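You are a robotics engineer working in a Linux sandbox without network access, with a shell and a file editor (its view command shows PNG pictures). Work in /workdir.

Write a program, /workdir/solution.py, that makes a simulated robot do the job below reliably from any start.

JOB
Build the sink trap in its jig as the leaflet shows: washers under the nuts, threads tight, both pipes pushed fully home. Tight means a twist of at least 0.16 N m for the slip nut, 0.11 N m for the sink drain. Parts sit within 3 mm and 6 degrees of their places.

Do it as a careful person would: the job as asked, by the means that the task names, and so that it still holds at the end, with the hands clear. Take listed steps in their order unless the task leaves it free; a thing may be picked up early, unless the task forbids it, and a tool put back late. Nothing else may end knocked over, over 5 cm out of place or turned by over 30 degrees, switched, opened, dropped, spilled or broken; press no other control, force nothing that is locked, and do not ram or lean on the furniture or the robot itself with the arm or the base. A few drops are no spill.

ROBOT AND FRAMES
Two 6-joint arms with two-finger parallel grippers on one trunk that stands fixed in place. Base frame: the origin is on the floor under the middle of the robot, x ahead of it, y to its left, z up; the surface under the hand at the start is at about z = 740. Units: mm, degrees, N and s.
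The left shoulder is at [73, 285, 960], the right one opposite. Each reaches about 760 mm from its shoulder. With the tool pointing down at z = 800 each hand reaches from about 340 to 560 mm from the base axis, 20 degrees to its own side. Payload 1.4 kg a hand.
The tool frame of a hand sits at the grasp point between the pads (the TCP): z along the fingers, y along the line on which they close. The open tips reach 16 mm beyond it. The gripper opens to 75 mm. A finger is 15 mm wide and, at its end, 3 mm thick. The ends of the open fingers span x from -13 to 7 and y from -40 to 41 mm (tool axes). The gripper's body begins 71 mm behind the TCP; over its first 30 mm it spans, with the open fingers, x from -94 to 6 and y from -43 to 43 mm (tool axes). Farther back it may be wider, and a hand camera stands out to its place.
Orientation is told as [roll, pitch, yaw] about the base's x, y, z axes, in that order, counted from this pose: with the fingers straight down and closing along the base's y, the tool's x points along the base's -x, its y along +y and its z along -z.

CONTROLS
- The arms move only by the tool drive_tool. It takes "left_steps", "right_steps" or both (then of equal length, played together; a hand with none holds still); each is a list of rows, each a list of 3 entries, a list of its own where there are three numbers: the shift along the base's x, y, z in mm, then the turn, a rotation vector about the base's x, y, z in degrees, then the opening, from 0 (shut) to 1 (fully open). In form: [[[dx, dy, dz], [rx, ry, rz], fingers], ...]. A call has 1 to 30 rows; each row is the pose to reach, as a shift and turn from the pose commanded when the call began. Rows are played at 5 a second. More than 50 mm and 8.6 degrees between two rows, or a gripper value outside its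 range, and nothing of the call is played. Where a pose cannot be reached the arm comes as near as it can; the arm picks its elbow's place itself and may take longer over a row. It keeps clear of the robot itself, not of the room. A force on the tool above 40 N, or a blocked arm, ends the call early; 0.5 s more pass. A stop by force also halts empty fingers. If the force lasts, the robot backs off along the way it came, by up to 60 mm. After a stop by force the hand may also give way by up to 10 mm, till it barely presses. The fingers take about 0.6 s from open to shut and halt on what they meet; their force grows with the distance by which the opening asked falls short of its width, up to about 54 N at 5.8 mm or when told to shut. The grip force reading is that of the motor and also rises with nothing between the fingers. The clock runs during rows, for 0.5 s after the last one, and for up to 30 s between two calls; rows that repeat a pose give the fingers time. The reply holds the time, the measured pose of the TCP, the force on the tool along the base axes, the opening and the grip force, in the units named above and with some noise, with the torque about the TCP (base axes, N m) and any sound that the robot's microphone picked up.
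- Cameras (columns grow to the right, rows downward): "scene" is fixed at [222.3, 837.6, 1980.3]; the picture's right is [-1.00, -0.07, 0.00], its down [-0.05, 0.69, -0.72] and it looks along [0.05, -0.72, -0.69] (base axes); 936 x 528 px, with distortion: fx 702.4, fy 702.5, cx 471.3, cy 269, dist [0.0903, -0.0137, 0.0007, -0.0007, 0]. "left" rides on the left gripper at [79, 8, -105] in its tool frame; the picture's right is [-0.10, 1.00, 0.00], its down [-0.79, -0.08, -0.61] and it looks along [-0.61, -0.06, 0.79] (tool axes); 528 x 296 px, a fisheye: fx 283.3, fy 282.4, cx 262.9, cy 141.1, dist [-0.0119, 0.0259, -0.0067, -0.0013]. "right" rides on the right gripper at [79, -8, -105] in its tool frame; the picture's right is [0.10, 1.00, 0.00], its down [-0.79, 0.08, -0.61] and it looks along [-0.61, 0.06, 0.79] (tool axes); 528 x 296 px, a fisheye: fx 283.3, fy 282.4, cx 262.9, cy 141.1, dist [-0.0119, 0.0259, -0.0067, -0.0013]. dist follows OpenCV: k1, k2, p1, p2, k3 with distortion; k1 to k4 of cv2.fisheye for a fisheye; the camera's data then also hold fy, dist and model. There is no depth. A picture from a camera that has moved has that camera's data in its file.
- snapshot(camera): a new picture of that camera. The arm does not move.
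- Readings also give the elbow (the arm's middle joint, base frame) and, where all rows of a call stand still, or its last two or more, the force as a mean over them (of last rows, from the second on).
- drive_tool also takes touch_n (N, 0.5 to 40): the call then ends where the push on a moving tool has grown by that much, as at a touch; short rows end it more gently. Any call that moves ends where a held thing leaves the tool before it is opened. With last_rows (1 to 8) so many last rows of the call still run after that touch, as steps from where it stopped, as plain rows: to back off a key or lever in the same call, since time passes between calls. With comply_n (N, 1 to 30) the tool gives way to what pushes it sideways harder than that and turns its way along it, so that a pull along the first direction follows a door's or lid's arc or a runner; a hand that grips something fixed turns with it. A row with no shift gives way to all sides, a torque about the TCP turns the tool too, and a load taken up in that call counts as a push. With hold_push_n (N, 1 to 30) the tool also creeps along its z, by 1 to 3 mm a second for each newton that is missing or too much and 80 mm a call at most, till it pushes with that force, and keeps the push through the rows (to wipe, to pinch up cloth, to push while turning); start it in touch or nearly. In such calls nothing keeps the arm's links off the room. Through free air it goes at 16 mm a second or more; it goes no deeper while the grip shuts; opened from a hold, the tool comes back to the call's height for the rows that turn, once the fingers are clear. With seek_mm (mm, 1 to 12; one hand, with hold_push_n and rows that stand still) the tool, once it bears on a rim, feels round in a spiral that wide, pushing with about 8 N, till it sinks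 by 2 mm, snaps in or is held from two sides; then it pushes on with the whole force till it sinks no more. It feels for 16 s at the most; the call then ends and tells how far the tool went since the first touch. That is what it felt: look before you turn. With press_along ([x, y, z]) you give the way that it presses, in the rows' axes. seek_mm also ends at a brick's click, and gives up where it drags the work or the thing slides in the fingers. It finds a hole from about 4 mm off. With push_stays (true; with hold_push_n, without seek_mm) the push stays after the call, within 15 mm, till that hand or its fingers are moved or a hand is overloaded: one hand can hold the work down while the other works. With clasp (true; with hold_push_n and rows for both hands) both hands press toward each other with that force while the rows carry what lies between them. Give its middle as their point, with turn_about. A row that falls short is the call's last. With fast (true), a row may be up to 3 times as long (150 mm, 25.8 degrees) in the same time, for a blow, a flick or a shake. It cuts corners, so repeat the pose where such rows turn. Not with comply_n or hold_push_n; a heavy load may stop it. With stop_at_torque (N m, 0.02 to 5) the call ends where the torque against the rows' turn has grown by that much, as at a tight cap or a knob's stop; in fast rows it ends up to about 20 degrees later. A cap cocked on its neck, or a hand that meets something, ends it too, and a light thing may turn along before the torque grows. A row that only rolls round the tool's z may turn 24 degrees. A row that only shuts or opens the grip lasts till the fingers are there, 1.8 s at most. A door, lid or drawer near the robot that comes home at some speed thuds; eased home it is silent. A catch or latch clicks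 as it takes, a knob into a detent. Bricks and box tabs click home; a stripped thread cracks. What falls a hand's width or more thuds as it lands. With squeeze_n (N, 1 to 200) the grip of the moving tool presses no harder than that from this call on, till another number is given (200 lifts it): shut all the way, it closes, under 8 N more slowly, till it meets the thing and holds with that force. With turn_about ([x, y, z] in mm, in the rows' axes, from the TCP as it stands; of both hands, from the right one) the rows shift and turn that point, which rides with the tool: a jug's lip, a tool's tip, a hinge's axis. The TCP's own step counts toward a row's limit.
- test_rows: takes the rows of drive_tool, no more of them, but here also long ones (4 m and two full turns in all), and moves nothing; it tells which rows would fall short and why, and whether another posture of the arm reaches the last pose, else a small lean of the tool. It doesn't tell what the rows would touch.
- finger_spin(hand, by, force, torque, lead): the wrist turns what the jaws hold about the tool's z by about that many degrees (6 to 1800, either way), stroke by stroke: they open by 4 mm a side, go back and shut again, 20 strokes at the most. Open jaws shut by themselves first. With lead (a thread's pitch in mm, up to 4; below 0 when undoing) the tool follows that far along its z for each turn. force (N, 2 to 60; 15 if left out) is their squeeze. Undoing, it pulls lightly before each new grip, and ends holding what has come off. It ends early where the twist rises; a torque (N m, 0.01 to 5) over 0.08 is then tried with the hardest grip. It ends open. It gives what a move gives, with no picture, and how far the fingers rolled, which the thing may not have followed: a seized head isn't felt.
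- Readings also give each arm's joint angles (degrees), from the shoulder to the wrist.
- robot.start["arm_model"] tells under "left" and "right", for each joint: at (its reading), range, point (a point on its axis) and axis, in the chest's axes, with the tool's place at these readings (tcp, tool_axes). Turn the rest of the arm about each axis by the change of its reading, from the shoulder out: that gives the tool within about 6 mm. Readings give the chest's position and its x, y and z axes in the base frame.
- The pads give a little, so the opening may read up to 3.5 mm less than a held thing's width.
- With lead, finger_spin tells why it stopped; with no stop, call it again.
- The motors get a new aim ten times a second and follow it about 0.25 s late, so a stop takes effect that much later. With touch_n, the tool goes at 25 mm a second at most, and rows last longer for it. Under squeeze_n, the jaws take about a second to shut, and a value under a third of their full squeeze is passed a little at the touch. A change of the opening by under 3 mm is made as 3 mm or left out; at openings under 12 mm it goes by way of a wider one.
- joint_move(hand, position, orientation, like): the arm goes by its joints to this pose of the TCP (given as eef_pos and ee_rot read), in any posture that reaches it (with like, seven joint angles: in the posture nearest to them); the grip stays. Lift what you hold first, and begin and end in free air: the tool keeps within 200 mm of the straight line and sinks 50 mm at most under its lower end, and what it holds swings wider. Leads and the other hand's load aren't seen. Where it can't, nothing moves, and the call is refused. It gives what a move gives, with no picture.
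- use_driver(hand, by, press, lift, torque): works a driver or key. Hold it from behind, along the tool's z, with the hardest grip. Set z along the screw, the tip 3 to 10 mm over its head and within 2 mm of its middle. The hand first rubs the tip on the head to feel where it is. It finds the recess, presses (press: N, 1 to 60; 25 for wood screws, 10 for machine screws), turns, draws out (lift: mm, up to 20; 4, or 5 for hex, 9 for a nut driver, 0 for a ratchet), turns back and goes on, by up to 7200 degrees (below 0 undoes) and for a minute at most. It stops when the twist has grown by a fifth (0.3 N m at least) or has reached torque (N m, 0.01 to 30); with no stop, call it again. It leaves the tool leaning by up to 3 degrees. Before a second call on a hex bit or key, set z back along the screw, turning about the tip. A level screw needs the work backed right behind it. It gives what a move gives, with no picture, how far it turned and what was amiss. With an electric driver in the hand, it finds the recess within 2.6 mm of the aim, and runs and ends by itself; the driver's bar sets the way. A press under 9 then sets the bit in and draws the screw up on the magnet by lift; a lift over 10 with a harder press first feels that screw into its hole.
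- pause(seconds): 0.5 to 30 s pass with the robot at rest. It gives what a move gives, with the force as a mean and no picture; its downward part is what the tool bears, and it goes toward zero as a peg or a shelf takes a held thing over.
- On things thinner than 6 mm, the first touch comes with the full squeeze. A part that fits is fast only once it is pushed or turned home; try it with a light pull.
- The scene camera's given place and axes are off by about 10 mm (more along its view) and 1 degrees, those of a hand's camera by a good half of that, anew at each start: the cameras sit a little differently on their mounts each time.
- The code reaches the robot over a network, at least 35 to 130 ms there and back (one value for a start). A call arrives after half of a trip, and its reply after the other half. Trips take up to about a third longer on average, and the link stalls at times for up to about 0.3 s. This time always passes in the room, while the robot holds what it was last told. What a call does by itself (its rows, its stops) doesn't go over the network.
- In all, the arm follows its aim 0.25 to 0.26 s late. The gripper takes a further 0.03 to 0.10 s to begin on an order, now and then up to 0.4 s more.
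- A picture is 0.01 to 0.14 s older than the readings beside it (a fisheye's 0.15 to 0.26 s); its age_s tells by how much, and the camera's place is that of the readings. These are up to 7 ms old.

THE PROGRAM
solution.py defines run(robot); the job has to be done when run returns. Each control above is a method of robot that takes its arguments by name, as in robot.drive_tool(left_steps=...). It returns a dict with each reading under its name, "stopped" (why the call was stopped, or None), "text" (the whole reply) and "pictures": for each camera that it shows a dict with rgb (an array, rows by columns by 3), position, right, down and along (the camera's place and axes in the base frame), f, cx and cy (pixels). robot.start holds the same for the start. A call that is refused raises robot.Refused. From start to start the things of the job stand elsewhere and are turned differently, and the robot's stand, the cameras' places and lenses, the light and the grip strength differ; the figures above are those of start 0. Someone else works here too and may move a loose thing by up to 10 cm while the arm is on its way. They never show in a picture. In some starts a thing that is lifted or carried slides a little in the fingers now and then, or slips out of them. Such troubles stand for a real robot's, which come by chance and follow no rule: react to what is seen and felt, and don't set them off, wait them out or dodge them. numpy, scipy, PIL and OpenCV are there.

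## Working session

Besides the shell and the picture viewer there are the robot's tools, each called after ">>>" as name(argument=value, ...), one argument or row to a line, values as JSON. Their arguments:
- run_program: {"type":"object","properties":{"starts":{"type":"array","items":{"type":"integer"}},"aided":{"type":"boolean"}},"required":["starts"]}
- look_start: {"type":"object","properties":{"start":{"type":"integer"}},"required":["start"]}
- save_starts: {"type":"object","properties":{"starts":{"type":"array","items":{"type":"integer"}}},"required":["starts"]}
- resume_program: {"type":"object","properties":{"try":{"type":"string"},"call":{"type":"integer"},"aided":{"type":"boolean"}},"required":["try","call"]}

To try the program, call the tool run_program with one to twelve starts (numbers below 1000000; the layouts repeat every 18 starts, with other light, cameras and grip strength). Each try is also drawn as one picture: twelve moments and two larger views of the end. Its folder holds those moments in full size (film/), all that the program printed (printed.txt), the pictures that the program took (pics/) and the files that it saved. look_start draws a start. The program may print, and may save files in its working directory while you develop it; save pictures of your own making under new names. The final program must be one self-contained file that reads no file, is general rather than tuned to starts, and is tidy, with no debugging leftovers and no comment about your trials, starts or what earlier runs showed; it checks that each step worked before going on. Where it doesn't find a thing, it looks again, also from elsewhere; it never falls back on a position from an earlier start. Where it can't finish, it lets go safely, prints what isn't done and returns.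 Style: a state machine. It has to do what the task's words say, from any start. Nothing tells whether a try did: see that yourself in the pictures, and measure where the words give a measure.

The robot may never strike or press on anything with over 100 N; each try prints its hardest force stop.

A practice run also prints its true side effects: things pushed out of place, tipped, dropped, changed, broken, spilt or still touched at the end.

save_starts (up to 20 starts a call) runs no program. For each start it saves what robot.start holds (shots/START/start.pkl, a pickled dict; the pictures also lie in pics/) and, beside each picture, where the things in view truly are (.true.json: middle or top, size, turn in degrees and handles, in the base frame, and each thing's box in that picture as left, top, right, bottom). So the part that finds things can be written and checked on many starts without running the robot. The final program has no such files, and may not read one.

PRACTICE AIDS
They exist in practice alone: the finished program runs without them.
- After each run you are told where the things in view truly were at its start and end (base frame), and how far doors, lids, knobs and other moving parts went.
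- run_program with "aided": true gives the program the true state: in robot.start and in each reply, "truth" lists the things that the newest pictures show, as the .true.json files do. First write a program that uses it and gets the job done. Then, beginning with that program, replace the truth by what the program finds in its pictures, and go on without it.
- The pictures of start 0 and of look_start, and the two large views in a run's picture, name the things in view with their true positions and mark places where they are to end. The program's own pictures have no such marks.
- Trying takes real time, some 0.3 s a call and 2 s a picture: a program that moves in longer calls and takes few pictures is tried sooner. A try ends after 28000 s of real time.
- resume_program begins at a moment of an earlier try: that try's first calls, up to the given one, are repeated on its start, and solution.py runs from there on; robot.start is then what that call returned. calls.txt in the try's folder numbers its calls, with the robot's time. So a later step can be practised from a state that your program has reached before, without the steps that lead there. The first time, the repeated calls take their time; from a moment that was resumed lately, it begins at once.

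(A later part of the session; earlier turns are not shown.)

```bash
cd /workdir; ls src dev bak | head -150; wc -l src/*.py
```

```text
bak:
final_071.py
final_079.py
src_053
src_058
src_062
src_063
src_064
src_066
src_067
src_068
src_071
src_072
src_073
src_077
src_079

dev:
__pycache__
a.txt
arm1.py
arm2.py
b.txt
brief.sh
build.py
cache0.pkl
cache1.pkl
cache10.pkl
cache11.pkl
cache12.pkl
cache13.pkl
cache14.pkl
cache15.pkl
cache16.pkl
cache17.pkl
cache2.pkl
cache3.pkl
cache4.pkl
cache5.pkl
cache6.pkl
cache7.pkl
cache8.pkl
cache9.pkl
cal7.pkl
cal7.py
cal8.py
cem0.py
cem1.py
ck.py
col0.py
core.py
dev_solution.py
dim1.py
ed.py
exp.py
f.sh
final.py
find0.py
find1.py
fing.pkl
fing0.py
fing1.py
g.py
gz.py
head.txt
jig0.py
jig1.py
jig2.py
jigT.pkl
jigT2.pkl
lag.txt
last.sh
leaf0.py
lib.py
log.txt
mem.py
mkb.py
ortho0.py
ov.py
ov0.png
ov1.png
ov2.png
parts1.py
plan0.py
plan15.pkl
plan17.pkl
plan2.pkl
plan7.pkl
plan9.pkl
rec.py
reg.py
rob.py
rp.py
sh.sh
sheet.py
states.py
survey0.py
t1.py
t10.py
t11.py
t12.py
t13.py
t14.py
t15.py
t16.py
t17.py
t18.py
t19.py
t2.py
t20.py
t21.py
t22.py
t23.py
t24.py
t25.py
t26.py
t27.py
t28.py
t3.py
t4.py
t5.py
t6.py
t7.py
t8.py
t9.py
t_align.py
t_mock.py
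t_path.py
tap0.py
thr.pkl
thr0.py
thumbs.py
tp.py
truth.py
v.png
v1.py
why.py
x_nut.py

src:
a_geom.py
b_shapes.py
c_vision.py
d_hand.py
e_kin.py
f_arm.py
g_models.py
h_calibrate.py
i_find.py
j_space.py
   144 src/a_geom.py
   188 src/b_shapes.py
   266 src/c_vision.py
    57 src/d_hand.py
    96 src/e_kin.py
   286 src/f_arm.py
    68 src/g_models.py
   108 src/h_calibrate.py
   250 src/i_find.py
   149 src/j_space.py
   141 src/k_parts.py
   395 src/m_bench.py
   245 src/n_route.py
   103 src/o_gauge.py
   209 src/p_handle.py
   537 src/q_mate.py
   359 src/r_job.py
  3601 total
```

```bash
cd /workdir/src; cat k_parts.py m_bench.py
```

```text
# ---------------------------------------------------------------- the parts, how they can be held and where they go

CORNER, TIP, HEEL, PAD = (4.0, 0, 12.5), (1.5, 0, 10.5), (-2.5, 0, 11.0), (-1.0, 0, 6.0)  # points of the finger pads, in the tool's frame
FINGERTIP = (1.5, 0, 15.0)
SINK_MOUTH, WALL_MOUTH = np.array([-40.0, 0, 130.0]), np.array([40.0, 0, 110.0])  # in the bend's frame
SOCKET_DEPTH = 28.0
FLANGE_PLAY = 1.6  # by which the flange's hole is wider in radius than the pipe
ROLL = 4.5  # degrees by which the bend can roll in the jig, either way
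ROCKING = ((-0.55, 0.1), (-0.25, 0.25))  # degrees lost when the trap has been tipped along or across the jig, backward or forward
CRADLED, DROPPED_IN, SCREWED_ON, PUSHED_IN, SLID_ON = range(5)


class Part(Thing):
    """A part of the trap. It is gripped across its round stretches: (frame with z along the axis, width, pad point, cost)."""

    def __init__(self, name, shape, colour, weight, tilts, stretches, is_round=True, squeeze=200.0, passable=True):
        self.weight, self.squeeze, self.passable = weight, squeeze, passable
        self.fitted = self.fast = self.done = False
        self.last_seen, self.seal, self.twists = None, None, []
        super().__init__(name, shape, colour, tilts, is_round)
        self.leeway = 1.6 if passable else 0.8
        self.spins = rot_z(np.arange(0.0, 360.0, 10.0 if is_round else 360.0))
        leans = np.arange(-180.0, 180.0, 7.5 if is_round else 15.0)
        turns = outward(*[a.ravel() for a in np.meshgrid([0.0] if is_round else np.arange(0.0, 360.0, 15.0), leans)])
        grips = np.vstack([frame @ turns @ shift(-np.array(pad)) for frame, width, pad, cost in stretches])
        widths, costs = np.repeat([(width, cost) for frame, width, pad, cost in stretches], len(turns), 0).T
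        free = np.zeros(len(grips), bool)
        for width, side in itertools.product(set(widths), (-1, 1)):
            balls = moved_balls(grips[widths == width], hand_balls(side, width + 4))
            free[widths == width] = ((shape.distance(balls[..., :3]) - balls[..., 3]).min(1) > 0.8) & (free[widths == width] | (side < 0))
        self.grips, self.widths, self.grip_costs = grips[free], widths[free], costs[free]

    def goes(self, how, base, place, way=(0, 0, -1), entry=10.0, mouth=(0, 0, 0), sight=12.0, turned=IDENTITY,
             play=(0.2, 0.2, 0.8, 0.4, 0.4, 0.5), pivot=0.0):
        """It belongs at `place` in the frame of `base`, and goes in for `entry` mm along `way`, in its own frame.

        mouth is its point that is steered, and the camera has to see `sight` mm beyond that. The hand that fits it must
        also be able to hold it `turned`.
        Once fitted it may still shift, and turn about a pivot at this height, by about `play`.
        """
        self.base, self.place, self.way, self.entry, self.run = base, place, np.array(way, float), entry, entry + 14.0
        self.how, self.mouth, self.turned, self.play, self.pivot = how, np.array(mouth, float), turned, np.array(play), pivot * UP
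        self.in_sight = self.mouth + sight * self.way
        return self

    @property
    def pose(self):
        """A fitted part goes along with its base."""
        return self.base.pose @ self.local if self.fitted else self.local

    @pose.setter
    def pose(self, T):
        self.local = inv(self.base.pose) @ T if self.fitted else T

    def mark(self, fitted, pose):
        self.fitted = fitted
        self.pose = pose

    def lose(self, point):
        self.mark(False, None)
        self.done = False
        self.last_seen = np.array([point[0], point[1], TABLE_Z + 20])

    def make_fast(self):
        """It has been pushed or screwed home, so all but its spin is known."""
        self.local, self.fast, self.play = spun(self.place, self.local), True, self.play * [0.3, 0.3, 0.3, 0.3, 0.3, 1]

    def deviation(self):
        """The nudge, about its pivot, by which it differs from its place."""
        return as_nudge(shift(-self.pivot) @ inv(likeness(self, self.place, self.local)) @ self.local @ shift(self.pivot))

    def rein_in(self):
        """What sits in the jig or is fast cannot stray far, so draw its supposed pose back toward its place."""
        if self.fast or (self.done and self.how == CRADLED):
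            limits = np.array([0.4, 0.4, 0.6, 0.7, 0.7, 180] if self.fast else [0.8, 0.8, 0.8, 2.0, ROLL + 0.7, 1.0])
            self.local = likeness(self, self.place, self.local) @ about(self.pivot, nudge(np.clip(self.deviation(), -limits, limits)))

    def misfit(self):
        """How far it is from its place: along its way in, across that, and in degrees."""
        miss, turns = np.split(self.deviation(), 2)
        return miss @ self.way, norm(np.cross(miss, self.way)), norm(turns)

    def sits_right(self):
        """Whether a part that has only been set down is in its place. Chrome shows its height better than its tilt."""
        along, across, angle = self.misfit()
        if self.colour == CHROME:
            return abs(along) < 3.0 and across < 5.5 and (along > -1.5 or angle < 5.5)
        return abs(along) < 2.7 and across < 2.7 and angle < (7.0 if self.how == CRADLED else 5.5)

    def could_be_there(self):
        """Whether a part that has been put into the trap can have come to rest as it is supposed to."""
        along, across, angle = self.misfit()
        if self.how in (CRADLED, SLID_ON):
            return across < 3.5 or self.how == CRADLED
        return along < 3.5 and (across < 8 and angle < 35 if self.how == DROPPED_IN else across < 3.5 and angle < 12)

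    def goal(self):
        """Its pose in the finished trap."""
        return (self.base.goal() if isinstance(self.base, Part) and not self.base.fitted else self.base.pose) @ self.place


def likeness(part, pose, like):
    """A part's pose; a round part's is spun to be like another."""
    return spun(pose, like) if part.is_round else pose


def make_parts(jig):
    """The parts in the leaflet's order."""
    def at(z, x=0.0):
        return shift(x, 0, z)

    bend = Part('trap bend', BEND, WHITE, 0.8, (87, -87), is_round=False,
                stretches=[(at(117, -40), 43, PAD, 0), (at(97, 40), 43, PAD, 0), (at(80, -40), 35, PAD, 0), (at(66, 40), 35, PAD, 5)])
    bend.goes(CRADLED, jig, at(11.7), entry=60, mouth=(0, 0, 75), sight=60, play=(0.5, 0.5, 0.3, 1.0, 1.8, 0.6), pivot=57.5)
    washers = [Part('slip washer', WASHER, BLUE, 0.0, (0,), [(at(7.5), 38, CORNER, 0)], squeeze=5.0, passable=False)
               .goes(DROPPED_IN, bend, shift(mouth - 3 * UP), entry=3) for mouth in (SINK_MOUTH, WALL_MOUTH)]
    nuts = [Part('slip nut', NUT, WHITE, 0.1, (0, 180, 90), [(at(11), 51, TIP, 0)])
            .goes(SCREWED_ON, bend, shift(mouth - 11 * UP), entry=17, turned=rot_z(-50)) for mouth in (SINK_MOUTH, WALL_MOUTH)]
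    tailpiece = Part('tailpiece', TAILPIECE, CHROME, 0.6, (90, 79, 0),
                     [(at(z), 32, PAD, 0) for z in (12, 30, 55, 72)] + [(at(35), 32, TIP, 40)])
    tailpiece.goes(PUSHED_IN, bend, shift(SINK_MOUTH - SOCKET_DEPTH * UP), entry=SOCKET_DEPTH + 9, turned=at(40) @ rot_y(-10),
                   sight=25, play=(0.2, 0.2, 0.5, 0.7, 0.7, 0.5), pivot=20)
    arm = Part('wall arm', WALL_ARM, WHITE, 0.5, (-90, 90), is_round=False,
               stretches=[(at(47), 32, TIP, 0)] + [(at(75, x) @ rot_y(90), 32, PAD, 0.1 * x) for x in (45, 85, 125)])
    arm.goes(PUSHED_IN, bend, shift(WALL_MOUTH - SOCKET_DEPTH * UP), entry=SOCKET_DEPTH + 9, turned=at(40) @ rot_y(10),
             play=(0.2, 0.2, 0.5, 0.7, 0.7, 1.5), pivot=20)
    flange = Part('wall flange', FLANGE, CHROME, 0.3, (0, 180), [(at(6.3), 58, CORNER, 10), (at(3.5), 58, PAD, 0)])
    flange.goes(SLID_ON, arm, at(75, 128) @ rot_y(-90), way=(0, 0, 1), entry=43, mouth=(0, 0, 16), play=(0.4, 0.4, 1.2, 1.5, 1.5, 0.5))
    by_wall = [(shift(0, side * r, z), 2 * (16 - r), pad, 6 * (pad is TIP))
               for side in (-1, 1) for r, z, pad in ((11.8, 11.3, TIP), (12.5, 9.3, CORNER))]
    gasket = Part('gasket', GASKET, RED, 0.0, (0, 180), by_wall, squeeze=5.0, passable=False)
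    gasket.goes(DROPPED_IN, tailpiece, at(85 - 7.3), entry=7.3)
    drain = Part('sink drain', DRAIN, CHROME, 0.6, (0, 180, 76),
                 [(at(38), 58, PAD, 0), (at(38), 58, TIP, 8), (at(36.5), 58, CORNER, 35), (at(38), 58, HEEL, 40), (at(14), 40, PAD, 20)])
    drain.goes(SCREWED_ON, tailpiece, at(74), entry=13.5, turned=rot_z(-50))
    strainer = Part('strainer', STRAINER, CHROME, 0.2, (0, 35, 69), [(at(27), 12.6, TIP, 0)], passable=False)
    strainer.goes(DROPPED_IN, drain, at(39 - 12), entry=12)
    nuts[0].seal, nuts[1].seal, drain.seal = *washers, gasket
    return [bend, *washers, *nuts, tailpiece, arm, flange, gasket, drain, strainer]


# ---------------------------------------------------------------- the bench: what stands where, and getting about

BALL_POINTS = np.vstack([np.eye(3), -np.eye(3)])
PARKED = HOME + [-30.0, 0, 0, 0, 0, 0]
CLUTTER = Thing('whatever may lie on the table', Shape([Box((-2000, -2000, -700), (2000, 2000, 65))], (0, 0, 0), 3000),
                pose=shift(0, 0, TABLE_Z))


class Bench:
    def __init__(self, robot):
        self.arms = []
        self.arms += [Arm(robot, 'left', self.arms), Arm(robot, 'right', self.arms)]
        self.chance = np.random.default_rng(0)
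        self.jig = Thing('jig', JIG, BROWN, is_round=False)
        self.leaflet = Thing('leaflet', LEAFLET)
        self.board = Thing('peg board', BOARD, WOOD, is_round=False)
        self.pegs = Thing('pegs', PEGS)
        self.parts = make_parts(self.jig)
        self.bare_spots = np.zeros((0, 3))
        self.sightings, self.pictures, self.shunned = [], [], []

    def things(self, *without):
        """All that stands on the table at a known place."""
        without += tuple(arm.held for arm in self.arms)
        return [thing for thing in [self.jig, self.leaflet, self.board, self.pegs] + self.parts
                if thing.pose is not None and thing not in without]

    def part(self, shape):
        return next(part for part in self.parts if part.shape is shape)

    def holder(self, part):
        return next((arm for arm in self.arms if arm.held is part), None)

    def loose_parts(self):
        return [part for part in self.parts if part in self.things() and not part.fitted]

    def due(self):
        """The first part of the leaflet that is not done."""
        return next((part for part in self.parts if not part.done), None)

    def is_on_site(self, part):
        """Whether a loose part lies where the trap is to stand, or right beside that."""
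        site = apply(self.jig.pose, plane_grid(np.arange(-78, 79, 6.0), np.arange(-32, 53, 6.0), 25).reshape(-1, 3))
        return part.distance(site).min() < 30

    def neighbours(self, part):
        """The other loose parts near a part or near the jig, the nearest first."""
        apart = {other: min(norm(other.middle - part.middle) - part.shape.radius, norm(other.middle - self.jig.middle) - 80)
                 for other in self.loose_parts() if other is not part}
        return sorted((other for other in apart if apart[other] < other.shape.radius + 70), key=apart.get)

    def obstacles(self, arm, *without, as_parked=False):
        """What an arm has to keep clear of; as_parked takes the other arm to be out of the way if its hand is empty."""
        other = arm.other
        if as_parked and other.held is None:
            return self.things(*without) + [TRUNK] + self.parked_arm(other)
        return self.things(*without) + [TRUNK] + ball_things(arm_balls(other, other.joints(), tool_balls(other)))

    @functools.lru_cache(maxsize=None)
    def parked_arm(self, arm):
        return ball_things(arm_balls(arm, PARKED, hand_balls(arm.side, FULL_OPENING)))

    @functools.lru_cache(maxsize=None)
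    def meeting_places(self, arm, count=30000):
        """Poses of the tool, between the two arms, in which it could hold out a part, with their costs."""
        tools = shift(self.chance.uniform([280, -200, 860], [540, 200, 1100], (count, 3)))
        tools[:, :3, :3] = Rotation.from_quat(self.chance.normal(size=(count, 4))).as_matrix()
        costs = posture_cost(arm.links.joints(tools), 10)
        usable = np.flatnonzero(costs < 28)[:2500]
        return tools[usable], costs[usable] + 10 * (self.peril(tools[usable, :3, 3]) - 1)

    def free_spots(self, part, aside, count=8):
        """Places on the bare table, spread out and near the robot, where a part could be put down."""
        spots, others = self.bare_spots, self.things(part)
        room = np.min([other.distance(spots + 8 * UP) - (70 if other is self.jig else 35) for other in others + [TRUNK]], 0)
        ranges = np.array([np.linalg.norm((spots - arm.links.base)[:, :2], axis=1) for arm in self.arms])
        costs = np.where(room > part.shape.radius, np.abs(ranges - 420).min(0) + (0.2 if aside else 1) * ranges.max(0), np.inf)
        chosen = []
        while len(chosen) < count and np.isfinite(costs).any():
            chosen.append(spots[np.argmin(costs)])
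            costs[np.linalg.norm(spots - chosen[-1], axis=1) < 75] = np.inf
        return chosen

    def peril(self, points):
        """How bad it would be to drop something at these points: the higher, and the nearer the table's edge, the worse."""
        x, y, height = np.moveaxis(apply(inv(self.jig.pose), points), -1, 0)
        return np.abs(height) / 150 * (1 + np.maximum(220 - np.minimum(TABLE_END - np.abs(x), TABLE_FRONT + y), 0) / 60)

    def righting(self):
        """By how many degrees the trap has to be tipped, along and across the jig, to stand upright.

        The wall arm is then a trifle high, since the flange hangs low on it.
        """
        bend = self.parts[0]
        return np.degrees((bend.goal() @ rot_y(-0.25) - bend.pose)[:3, 2] @ self.jig.pose[:3, :2])

    def room(self, arm, q, as_parked=False):
        return gaps(arm_balls(arm, q, tool_balls(arm)), self.obstacles(arm, as_parked=as_parked) + [CLUTTER])

    def distaste(self, arm, Q):
        """A cost for postures like those in which this arm has just had trouble."""
        return sum(50 * np.exp(-np.linalg.norm(Q - q, axis=-1) / 20) for hand, q in self.shunned if hand is arm)

    # -- moving

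    def go(self, arm, q):
        """Take an arm through free air to true joint angles."""
        def peril(Q):
            return self.peril(apply(arm.links.tool(Q) @ arm.hold, [arm.held.shape.middle])[..., 0, :])

        arm.drift = np.zeros(6)
        for clutter, room, slope in (([CLUTTER], 30, 0.2), ([CLUTTER], ROOMY, 0.12), ([], ROOMY, 0.1), ([], 18, 0.04), ([], 15, 0.0)):
            path = find_path(arm, arm.joints(), q, tool_balls(arm), self.obstacles(arm) + clutter, room, slope, self.chance,
                             arm.held and peril)
            if path is not None:
                break
        else:
            raise Trouble('there is no free way for the %s arm' % arm.name)
        note('path', arm, path, room, slope)
< truncated lines 263-268 >
...p.abs(arm.q - before) > 3)
        self.get_in_step(arm)

    def get_in_step(self, arm):
        if not arm.in_step and gaps(arm_balls(arm, arm.joints(), tool_balls(arm)), self.obstacles(arm)) > 12:
            arm.jump(arm.q)

    def park(self, arm):
        if arm.held is None and travel(arm.joints(), PARKED) > 60:
            self.go(arm, PARKED)

    # -- looking

    def look(self, arm):
        picture = arm.look()
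        self.label(picture)
        return picture

    def screens(self, arm, *without):
        """What may hide things from an arm's camera."""
        other, camera = arm.other, (arm.tool() @ arm.seat)[:3, 3]
        hand = moved_balls(other.tool(), hand_balls(other.side, other.opening)) + [0, 0, 0, 3.0]
        things = self.things(self.leaflet, self.pegs, *without) + [ball_thing(hand)]
        return [thing for thing in things if norm(thing.middle - camera) < thing.shape.radius + 260]

    def label(self, picture):
        """Class a picture's pixels by colour, leaving out the white of the leaflet, the jig's labels and the robot."""
        picture.hues = colours(picture)
        picture.kind = picture.hues.copy()
        into, other = inv(picture.pose), picture.arm.other
        for thing, faces in ((self.jig, JIG_LABELS), (self.leaflet, [LEAFLET_FACE])):
            for face in faces if thing.pose is not None else ():
                picture.paint(picture.kind, apply(into @ thing.pose, face), UNKNOWN)
        balls = moved_balls(into, arm_balls(other, other.true_joints(picture.other_q), hand_balls(other.side, FULL_OPENING)))
        for ball in balls[balls[:, 2] > 2 * balls[:, 3]]:
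            radius = 1.15 * picture.focal[0] * ball[3] / norm(ball[:3])
            cv2.circle(picture.kind, np.round(picture.project(ball[:3])).astype(int), int(radius) + 2, UNKNOWN, -1)

    def recalibrate(self):
        """Work out afresh how the arms stand, where the pictures were taken from, and so where the leaflet is."""
        self.jig.pose, self.leaflet.pose = calibrate(self.arms, self.sightings, self.jig.pose), None
        for picture in self.pictures:
            picture.place()
            self.label(picture)
        self.leaflet.pose = find_leaflet(self.calibrated_pictures(), self.jig.pose)

    def best_view(self, arm, Q, costs, target):
        """The cheapest of the viewpoints that has room and a free line of sight, with its cost."""
        for batch in np.array_split(np.argsort(costs), len(costs) // 40 + 1):
            for i in batch[self.room(arm, Q[batch], True) > ROOMY + 8] if len(batch) else ():
                eye = (arm.links.tool(Q[i]) @ arm.seat)[:3, 3]
                sight = np.linspace(target + 35 * unit(eye - target), eye, 40)
                if all(thing.distance(sight).min() > 9 for thing in self.things() if norm(thing.middle - target) > 30):
                    return costs[i], arm, Q[i]
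        return np.inf, arm, None

    def aim_at(self, target, seen=(), near=170.0, square_to=(0, 0, 0)):
        """Bring a camera close to a point, away from the camera places `seen`. Returns its arm, or None."""
        options = []
        for arm in self.arms:
            Q, ranges = viewpoints(arm, target, near, near + 280, 8, self.chance)
            sides = unit((arm.links.tool(Q) @ arm.seat)[:, :3, 3] - target)
            costs = ranges + 0.1 * travel(arm.q, Q) + 150 * np.maximum(0.6 - sides[:, 2], 0) + 300 * np.abs(sides @ square_to)
            for eye in seen:
                costs += 500 * np.maximum(0.55 - np.linalg.norm(sides - unit(eye - target), axis=1), 0)
            options.append(self.best_view(arm, Q, costs, target) if arm.held is None else (np.inf, arm, None))
        _, arm, q = min(options, key=lambda option: option[0])
        if q is None:
            return None
        self.park(arm.other)
        self.go(arm, q)
        return arm

    def look_at(self, target, times, known=(), near=170.0):
        """Take close pictures of a point, from other sides than the known ones, till there are so many."""
        taken = []
        for _ in range(times - len(known)):
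            arm = self.aim_at(target, [picture.pose[:3, 3] for picture in [*known, *taken]], near)
            if arm:
                taken.append(self.look(arm))
        return taken

    def sweep(self, look, offset=0.0):
        """Swing each arm over the table, high up. Returns the pictures taken on the way."""
        pictures = []
        for arm in self.arms:
            self.park(arm.other)
            for k, azimuth in enumerate(np.arange(-40 if arm.side < 0 else -100, 61, 20) + offset):
                q = np.array([azimuth, -16, 112, 62, 90, 0.0] if k % 2 else [azimuth, 0, 103, 84, 90, 0.0])
                if self.room(arm, q) > ROOMY + 5:
                    self.go(arm, q)
                    pictures.append(look(arm))
        return pictures

    # -- the jig and the arms' calibration

    def find_jig(self):
        for arm in self.arms:
            if seat_camera(arm, [p for p in self.pictures if p.arm is arm]) < 0.7:
                raise Trouble('the %s camera does not show its own fingers' % arm.name)
        for picture in self.pictures:
            picture.place()
        found = [(*search_jig(picture), picture) for picture in self.pictures]
        support, sighting, picture = max(found, key=lambda one: one[0])
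        if support < 0.62:
            raise Trouble('the jig was not found')
        self.jig.pose = picture.pose @ sighting.T
        self.sightings = [sighting for support, sighting, picture in found
                          if support > 0.62 and norm((picture.pose @ sighting.T - self.jig.pose)[:3, 3]) < 90]
        self.recalibrate()

    def calibrated_pictures(self):
        return [p for p in self.pictures if any(sighting.arm is p.arm for sighting in self.sightings)]

    def study_jig(self, arm, count=7):
        """Look at the jig in postures that differ as much as they can, to learn how the arm stands."""
        self.park(arm.other)
        target = self.jig.middle
        Q, ranges = viewpoints(arm, target, 230, 640, 14, self.chance, 8000)
        for _ in range(count if len(Q) else 0):
            used = [sighting.q for sighting in self.sightings if sighting.arm is arm] + [arm.q]
            novelty = cdist(Q, used, 'euclidean', w=np.repeat([2.25, 1.0], 3)).min(1)
            q = self.best_view(arm, Q, 0.25 * ranges - novelty, target)[2]
            if q is None:
                break
            self.go(arm, q)
            picture = self.look(arm)
            self.pictures.append(picture)
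            T = inv(picture.pose) @ self.jig.pose
            outline = Outline(picture, JIG, T, spacing=5)
            guesses = [(U, ((8, 6, 4), (3, 2))) for U in slid(outline, T, 40 if len(used) < 4 else 15, 2)] if outline.count > 30 else []
            support, sighting = sight_jig(picture, guesses)
            if support < 0.62:
                support, sighting = search_jig(picture)
            if support > 0.62:
                self.sightings.append(sighting)
                self.jig.pose = calibrate(self.arms, self.sightings, self.jig.pose)

    # -- the parts

    def find_board(self, pictures):
        """Find the peg board, whose pegs face the same way as the jig's labels."""
        self.identify([self.board], pictures)
        if self.board.pose is not None:
            self.pegs.pose = self.board.pose @ rot_z(0 if self.board.pose[:3, 0] @ self.jig.pose[:3, 0] > 0 else 180)

    def note_bare_table(self, pictures):
        view = TopView(pictures, TABLE, self.jig.pose, 0, 150)
        bare = cv2.erode((view.map > 0).astype(np.uint8), np.ones((31, 31), np.uint8), borderValue=0) > 0
        self.bare_spots = view.points[::7, ::7][bare[::7, ::7]]

    def level_for(self, thing, point):
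        """The height over the table at which a thing would rest at this point: on a peg, the board or the jig's plate."""
        bases = [(self.pegs, 22.0)] * thing.is_soft + [(self.board, 14.0), (self.jig, 10.1)]
        for base, height in bases:
            if base in self.things(thing) and base.distance(np.array([[point[0], point[1], TABLE_Z + height - 3]]))[0] < 0:
                return height
        return 0.0

    def top_view(self, pictures, colour):
        view = TopView(pictures, colour, self.jig.pose, 20 if colour in (BLUE, RED) else 15, 330)
        for thing in self.things(self.jig, self.board, self.pegs):
            view.erase(thing, 8)
        return view

    def judge(self, thing, guess, pictures, reach=20.0, least=0.25, thorough=True):
        """Fit a loose thing from a guess. Its score suffers if it would hover, or sink into something."""
        others = self.things(self.leaflet, thing)
        score, pose = locate(thing, guess, pictures, [other for other in others if other is not self.pegs], reach, least,
                             self.chance if thorough else None)
        skin = apply(pose, thing.shape.surface(3.0))
        gap = gaps(np.hstack([skin, 0 * skin[:, :1]]), others)
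        return score - 0.015 * max(abs(gap) - 5, 0), pose

    def grounded(self, thing, pose):
        """A fitted pose set right in tilt and height, as far as the thing evidently lies flat on something."""
        middle, up = apply(pose, thing.shape.middle), pose[2, :3]
        for peg in apply(self.pegs.pose, PEG_TOPS) if thing.is_soft and self.pegs.pose is not None else ():
            if norm((peg - middle)[:2]) < 16:
                return shift(peg)
        for tilt in thing.tilts:
            normal = rot_x(tilt)[2, :3]
            if thing.is_round:
                normal = apply(rot_z(heading(up) - heading(normal)), normal)
            if angle_between(up, normal) < 6:
                pose = about(middle, swing(pose[:3, :3] @ normal, UP)) @ pose
                break
        skin = apply(pose, thing.shape.surface(1.5))
        lowest = skin[skin[:, 2] < skin[:, 2].min() + 0.7].mean(0)
        drop = skin[:, 2].min() - TABLE_Z - self.level_for(thing, lowest)
        return shift(0, 0, -drop * (abs(drop) < 10)) @ pose

    def polish(self, thing, score, pose, pictures):
        """Try to better a weak fit by starting again from poses near it."""
        for k in range(30):
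            if score > 0.75:
                break
            jolt = nudge(self.chance.normal(size=6) * [4, 4, 3, 12, 12, 15] * self.chance.uniform(0.3, 1.3) * (k > 0))
            guess = about(apply(pose, thing.shape.middle), jolt) @ pose
            score, pose = max((score, pose), self.judge(thing, guess, pictures, 12.0, thorough=k % 8 == 0), key=lambda fitted: fitted[0])
        return score, pose

    def identify(self, wanted, pictures, least=0.45):
        """Set the poses of those wanted things that the pictures show; large ones have to score `least`."""
        views, found = {colour: self.top_view(pictures, colour) for colour in {thing.colour for thing in wanted}}, []
        for kind in {thing.shape: thing for thing in wanted}.values():
            for tilt in kind.tilts:
                for guess in views[kind.colour].places_for(kind, tilt, 2 if kind.shape.radius > 60 else 3 + len(wanted)):
                    guess = shift(0, 0, self.level_for(kind, apply(guess, kind.shape.middle))) @ guess
                    score, pose = self.judge(kind, guess, pictures, thorough=False)
                    found.append((score - 0.04 * (tilt != kind.tilts[0]), pose, kind.shape))

        def is_vacant(pose, shape):
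            return all(np.mean(part.distance(apply(pose, shape.surface(8.0))) < 6) < 0.25 for part in self.parts if part in self.things())

        tried = []
        for score, pose, shape in sorted(found, key=lambda one: -one[0]):
            thing = next((thing for thing in wanted if thing.shape is shape and thing.pose is None), None)
            if thing and score > 0.25 and tried.count(shape) < 4 and is_vacant(pose, shape):
                tried.append(shape)
                if shape.radius < 60:
                    score, pose = self.polish(thing, score, pose, pictures)
                if score > (0.52 if shape.radius < 60 else least):
                    thing.pose = self.grounded(thing, pose)

    def look_closer(self, pictures, times):
        """Take close pictures of whatever the pictures show that is not accounted for. Returns them."""
        view, taken = self.top_view(pictures, NEUTRAL), []
        disc = stencil(plane_grid(*[np.arange(-17, 18)] * 2, 0).reshape(-1, 3)[:, :2] * 0.9, view.CELL, 12)
        spots = [T[:3, 3] + 18 * UP for score, T in view.best_places(lambda yaw: disc, [0], 12, 42) if score > 0.22]
        for spot in sorted(spots, key=lambda spot: -spot[1]):
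            near = [p for p in taken if norm(p.pose[:3, 3] - spot) < 260 and p.shows(p.pixels(spot + 25 * BALL_POINTS)).all()]
            taken += self.look_at(spot, times, near)
        return self.without_trap(taken)

    def without_trap(self, pictures):
        """Blank out the white and chrome of what has been built so far."""
        skins = [apply(part.pose, part.shape.surface(8.0)) for part in self.parts if part.fitted]
        for picture in pictures if skins else ():
            covered, points = np.zeros_like(picture.kind), apply(inv(picture.pose), np.vstack(skins))
            for point in points[points[:, 2] > 30]:
                cv2.circle(covered, np.round(picture.project(point)).astype(int), int(9 * picture.focal[0] / norm(point)) + 2, 1, -1)
            picture.kind[(covered > 0) & (picture.kind == NEUTRAL)] = UNKNOWN
        return pictures

    def forget_moved(self, pictures):
        """Forget the places of loose things that the pictures show to have gone."""
        for thing in self.things(self.jig, self.leaflet, self.pegs, *[part for part in self.parts if part.fitted]):
            view = TopView(pictures, thing.colour, self.jig.pose, thing.middle[2] - TABLE_Z, 330)
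            near = np.linalg.norm(view.points - thing.middle, axis=-1) < thing.shape.radius
            under = view.map[near][thing.distance(view.points[near]) < (0 if thing is self.board else 4)]
            note('log', 'still there', thing.name, np.mean(under > -0.3))
            if thing is self.board and np.mean(under > -0.3) < 0.7:
                self.board.pose = self.pegs.pose = None
            elif thing is not self.board and np.mean(under > -0.3) < 0.15:
                thing.lose(thing.middle)

    def take_stock(self, pictures):
        """Find all the things whose places are not known, beginning with these pictures."""
        self.forget_moved(self.without_trap(pictures))
        if self.board.pose is None:
            self.find_board(pictures)
        self.identify([part for part in self.missing() if part.shape.radius > 60 or part.is_soft], pictures, 0.62)
        pictures = pictures + self.look_closer(pictures, 2)
        self.identify(self.missing(), pictures)
        self.note_bare_table(pictures)

    def missing(self):
        return [part for part in self.parts if part.pose is None]
```

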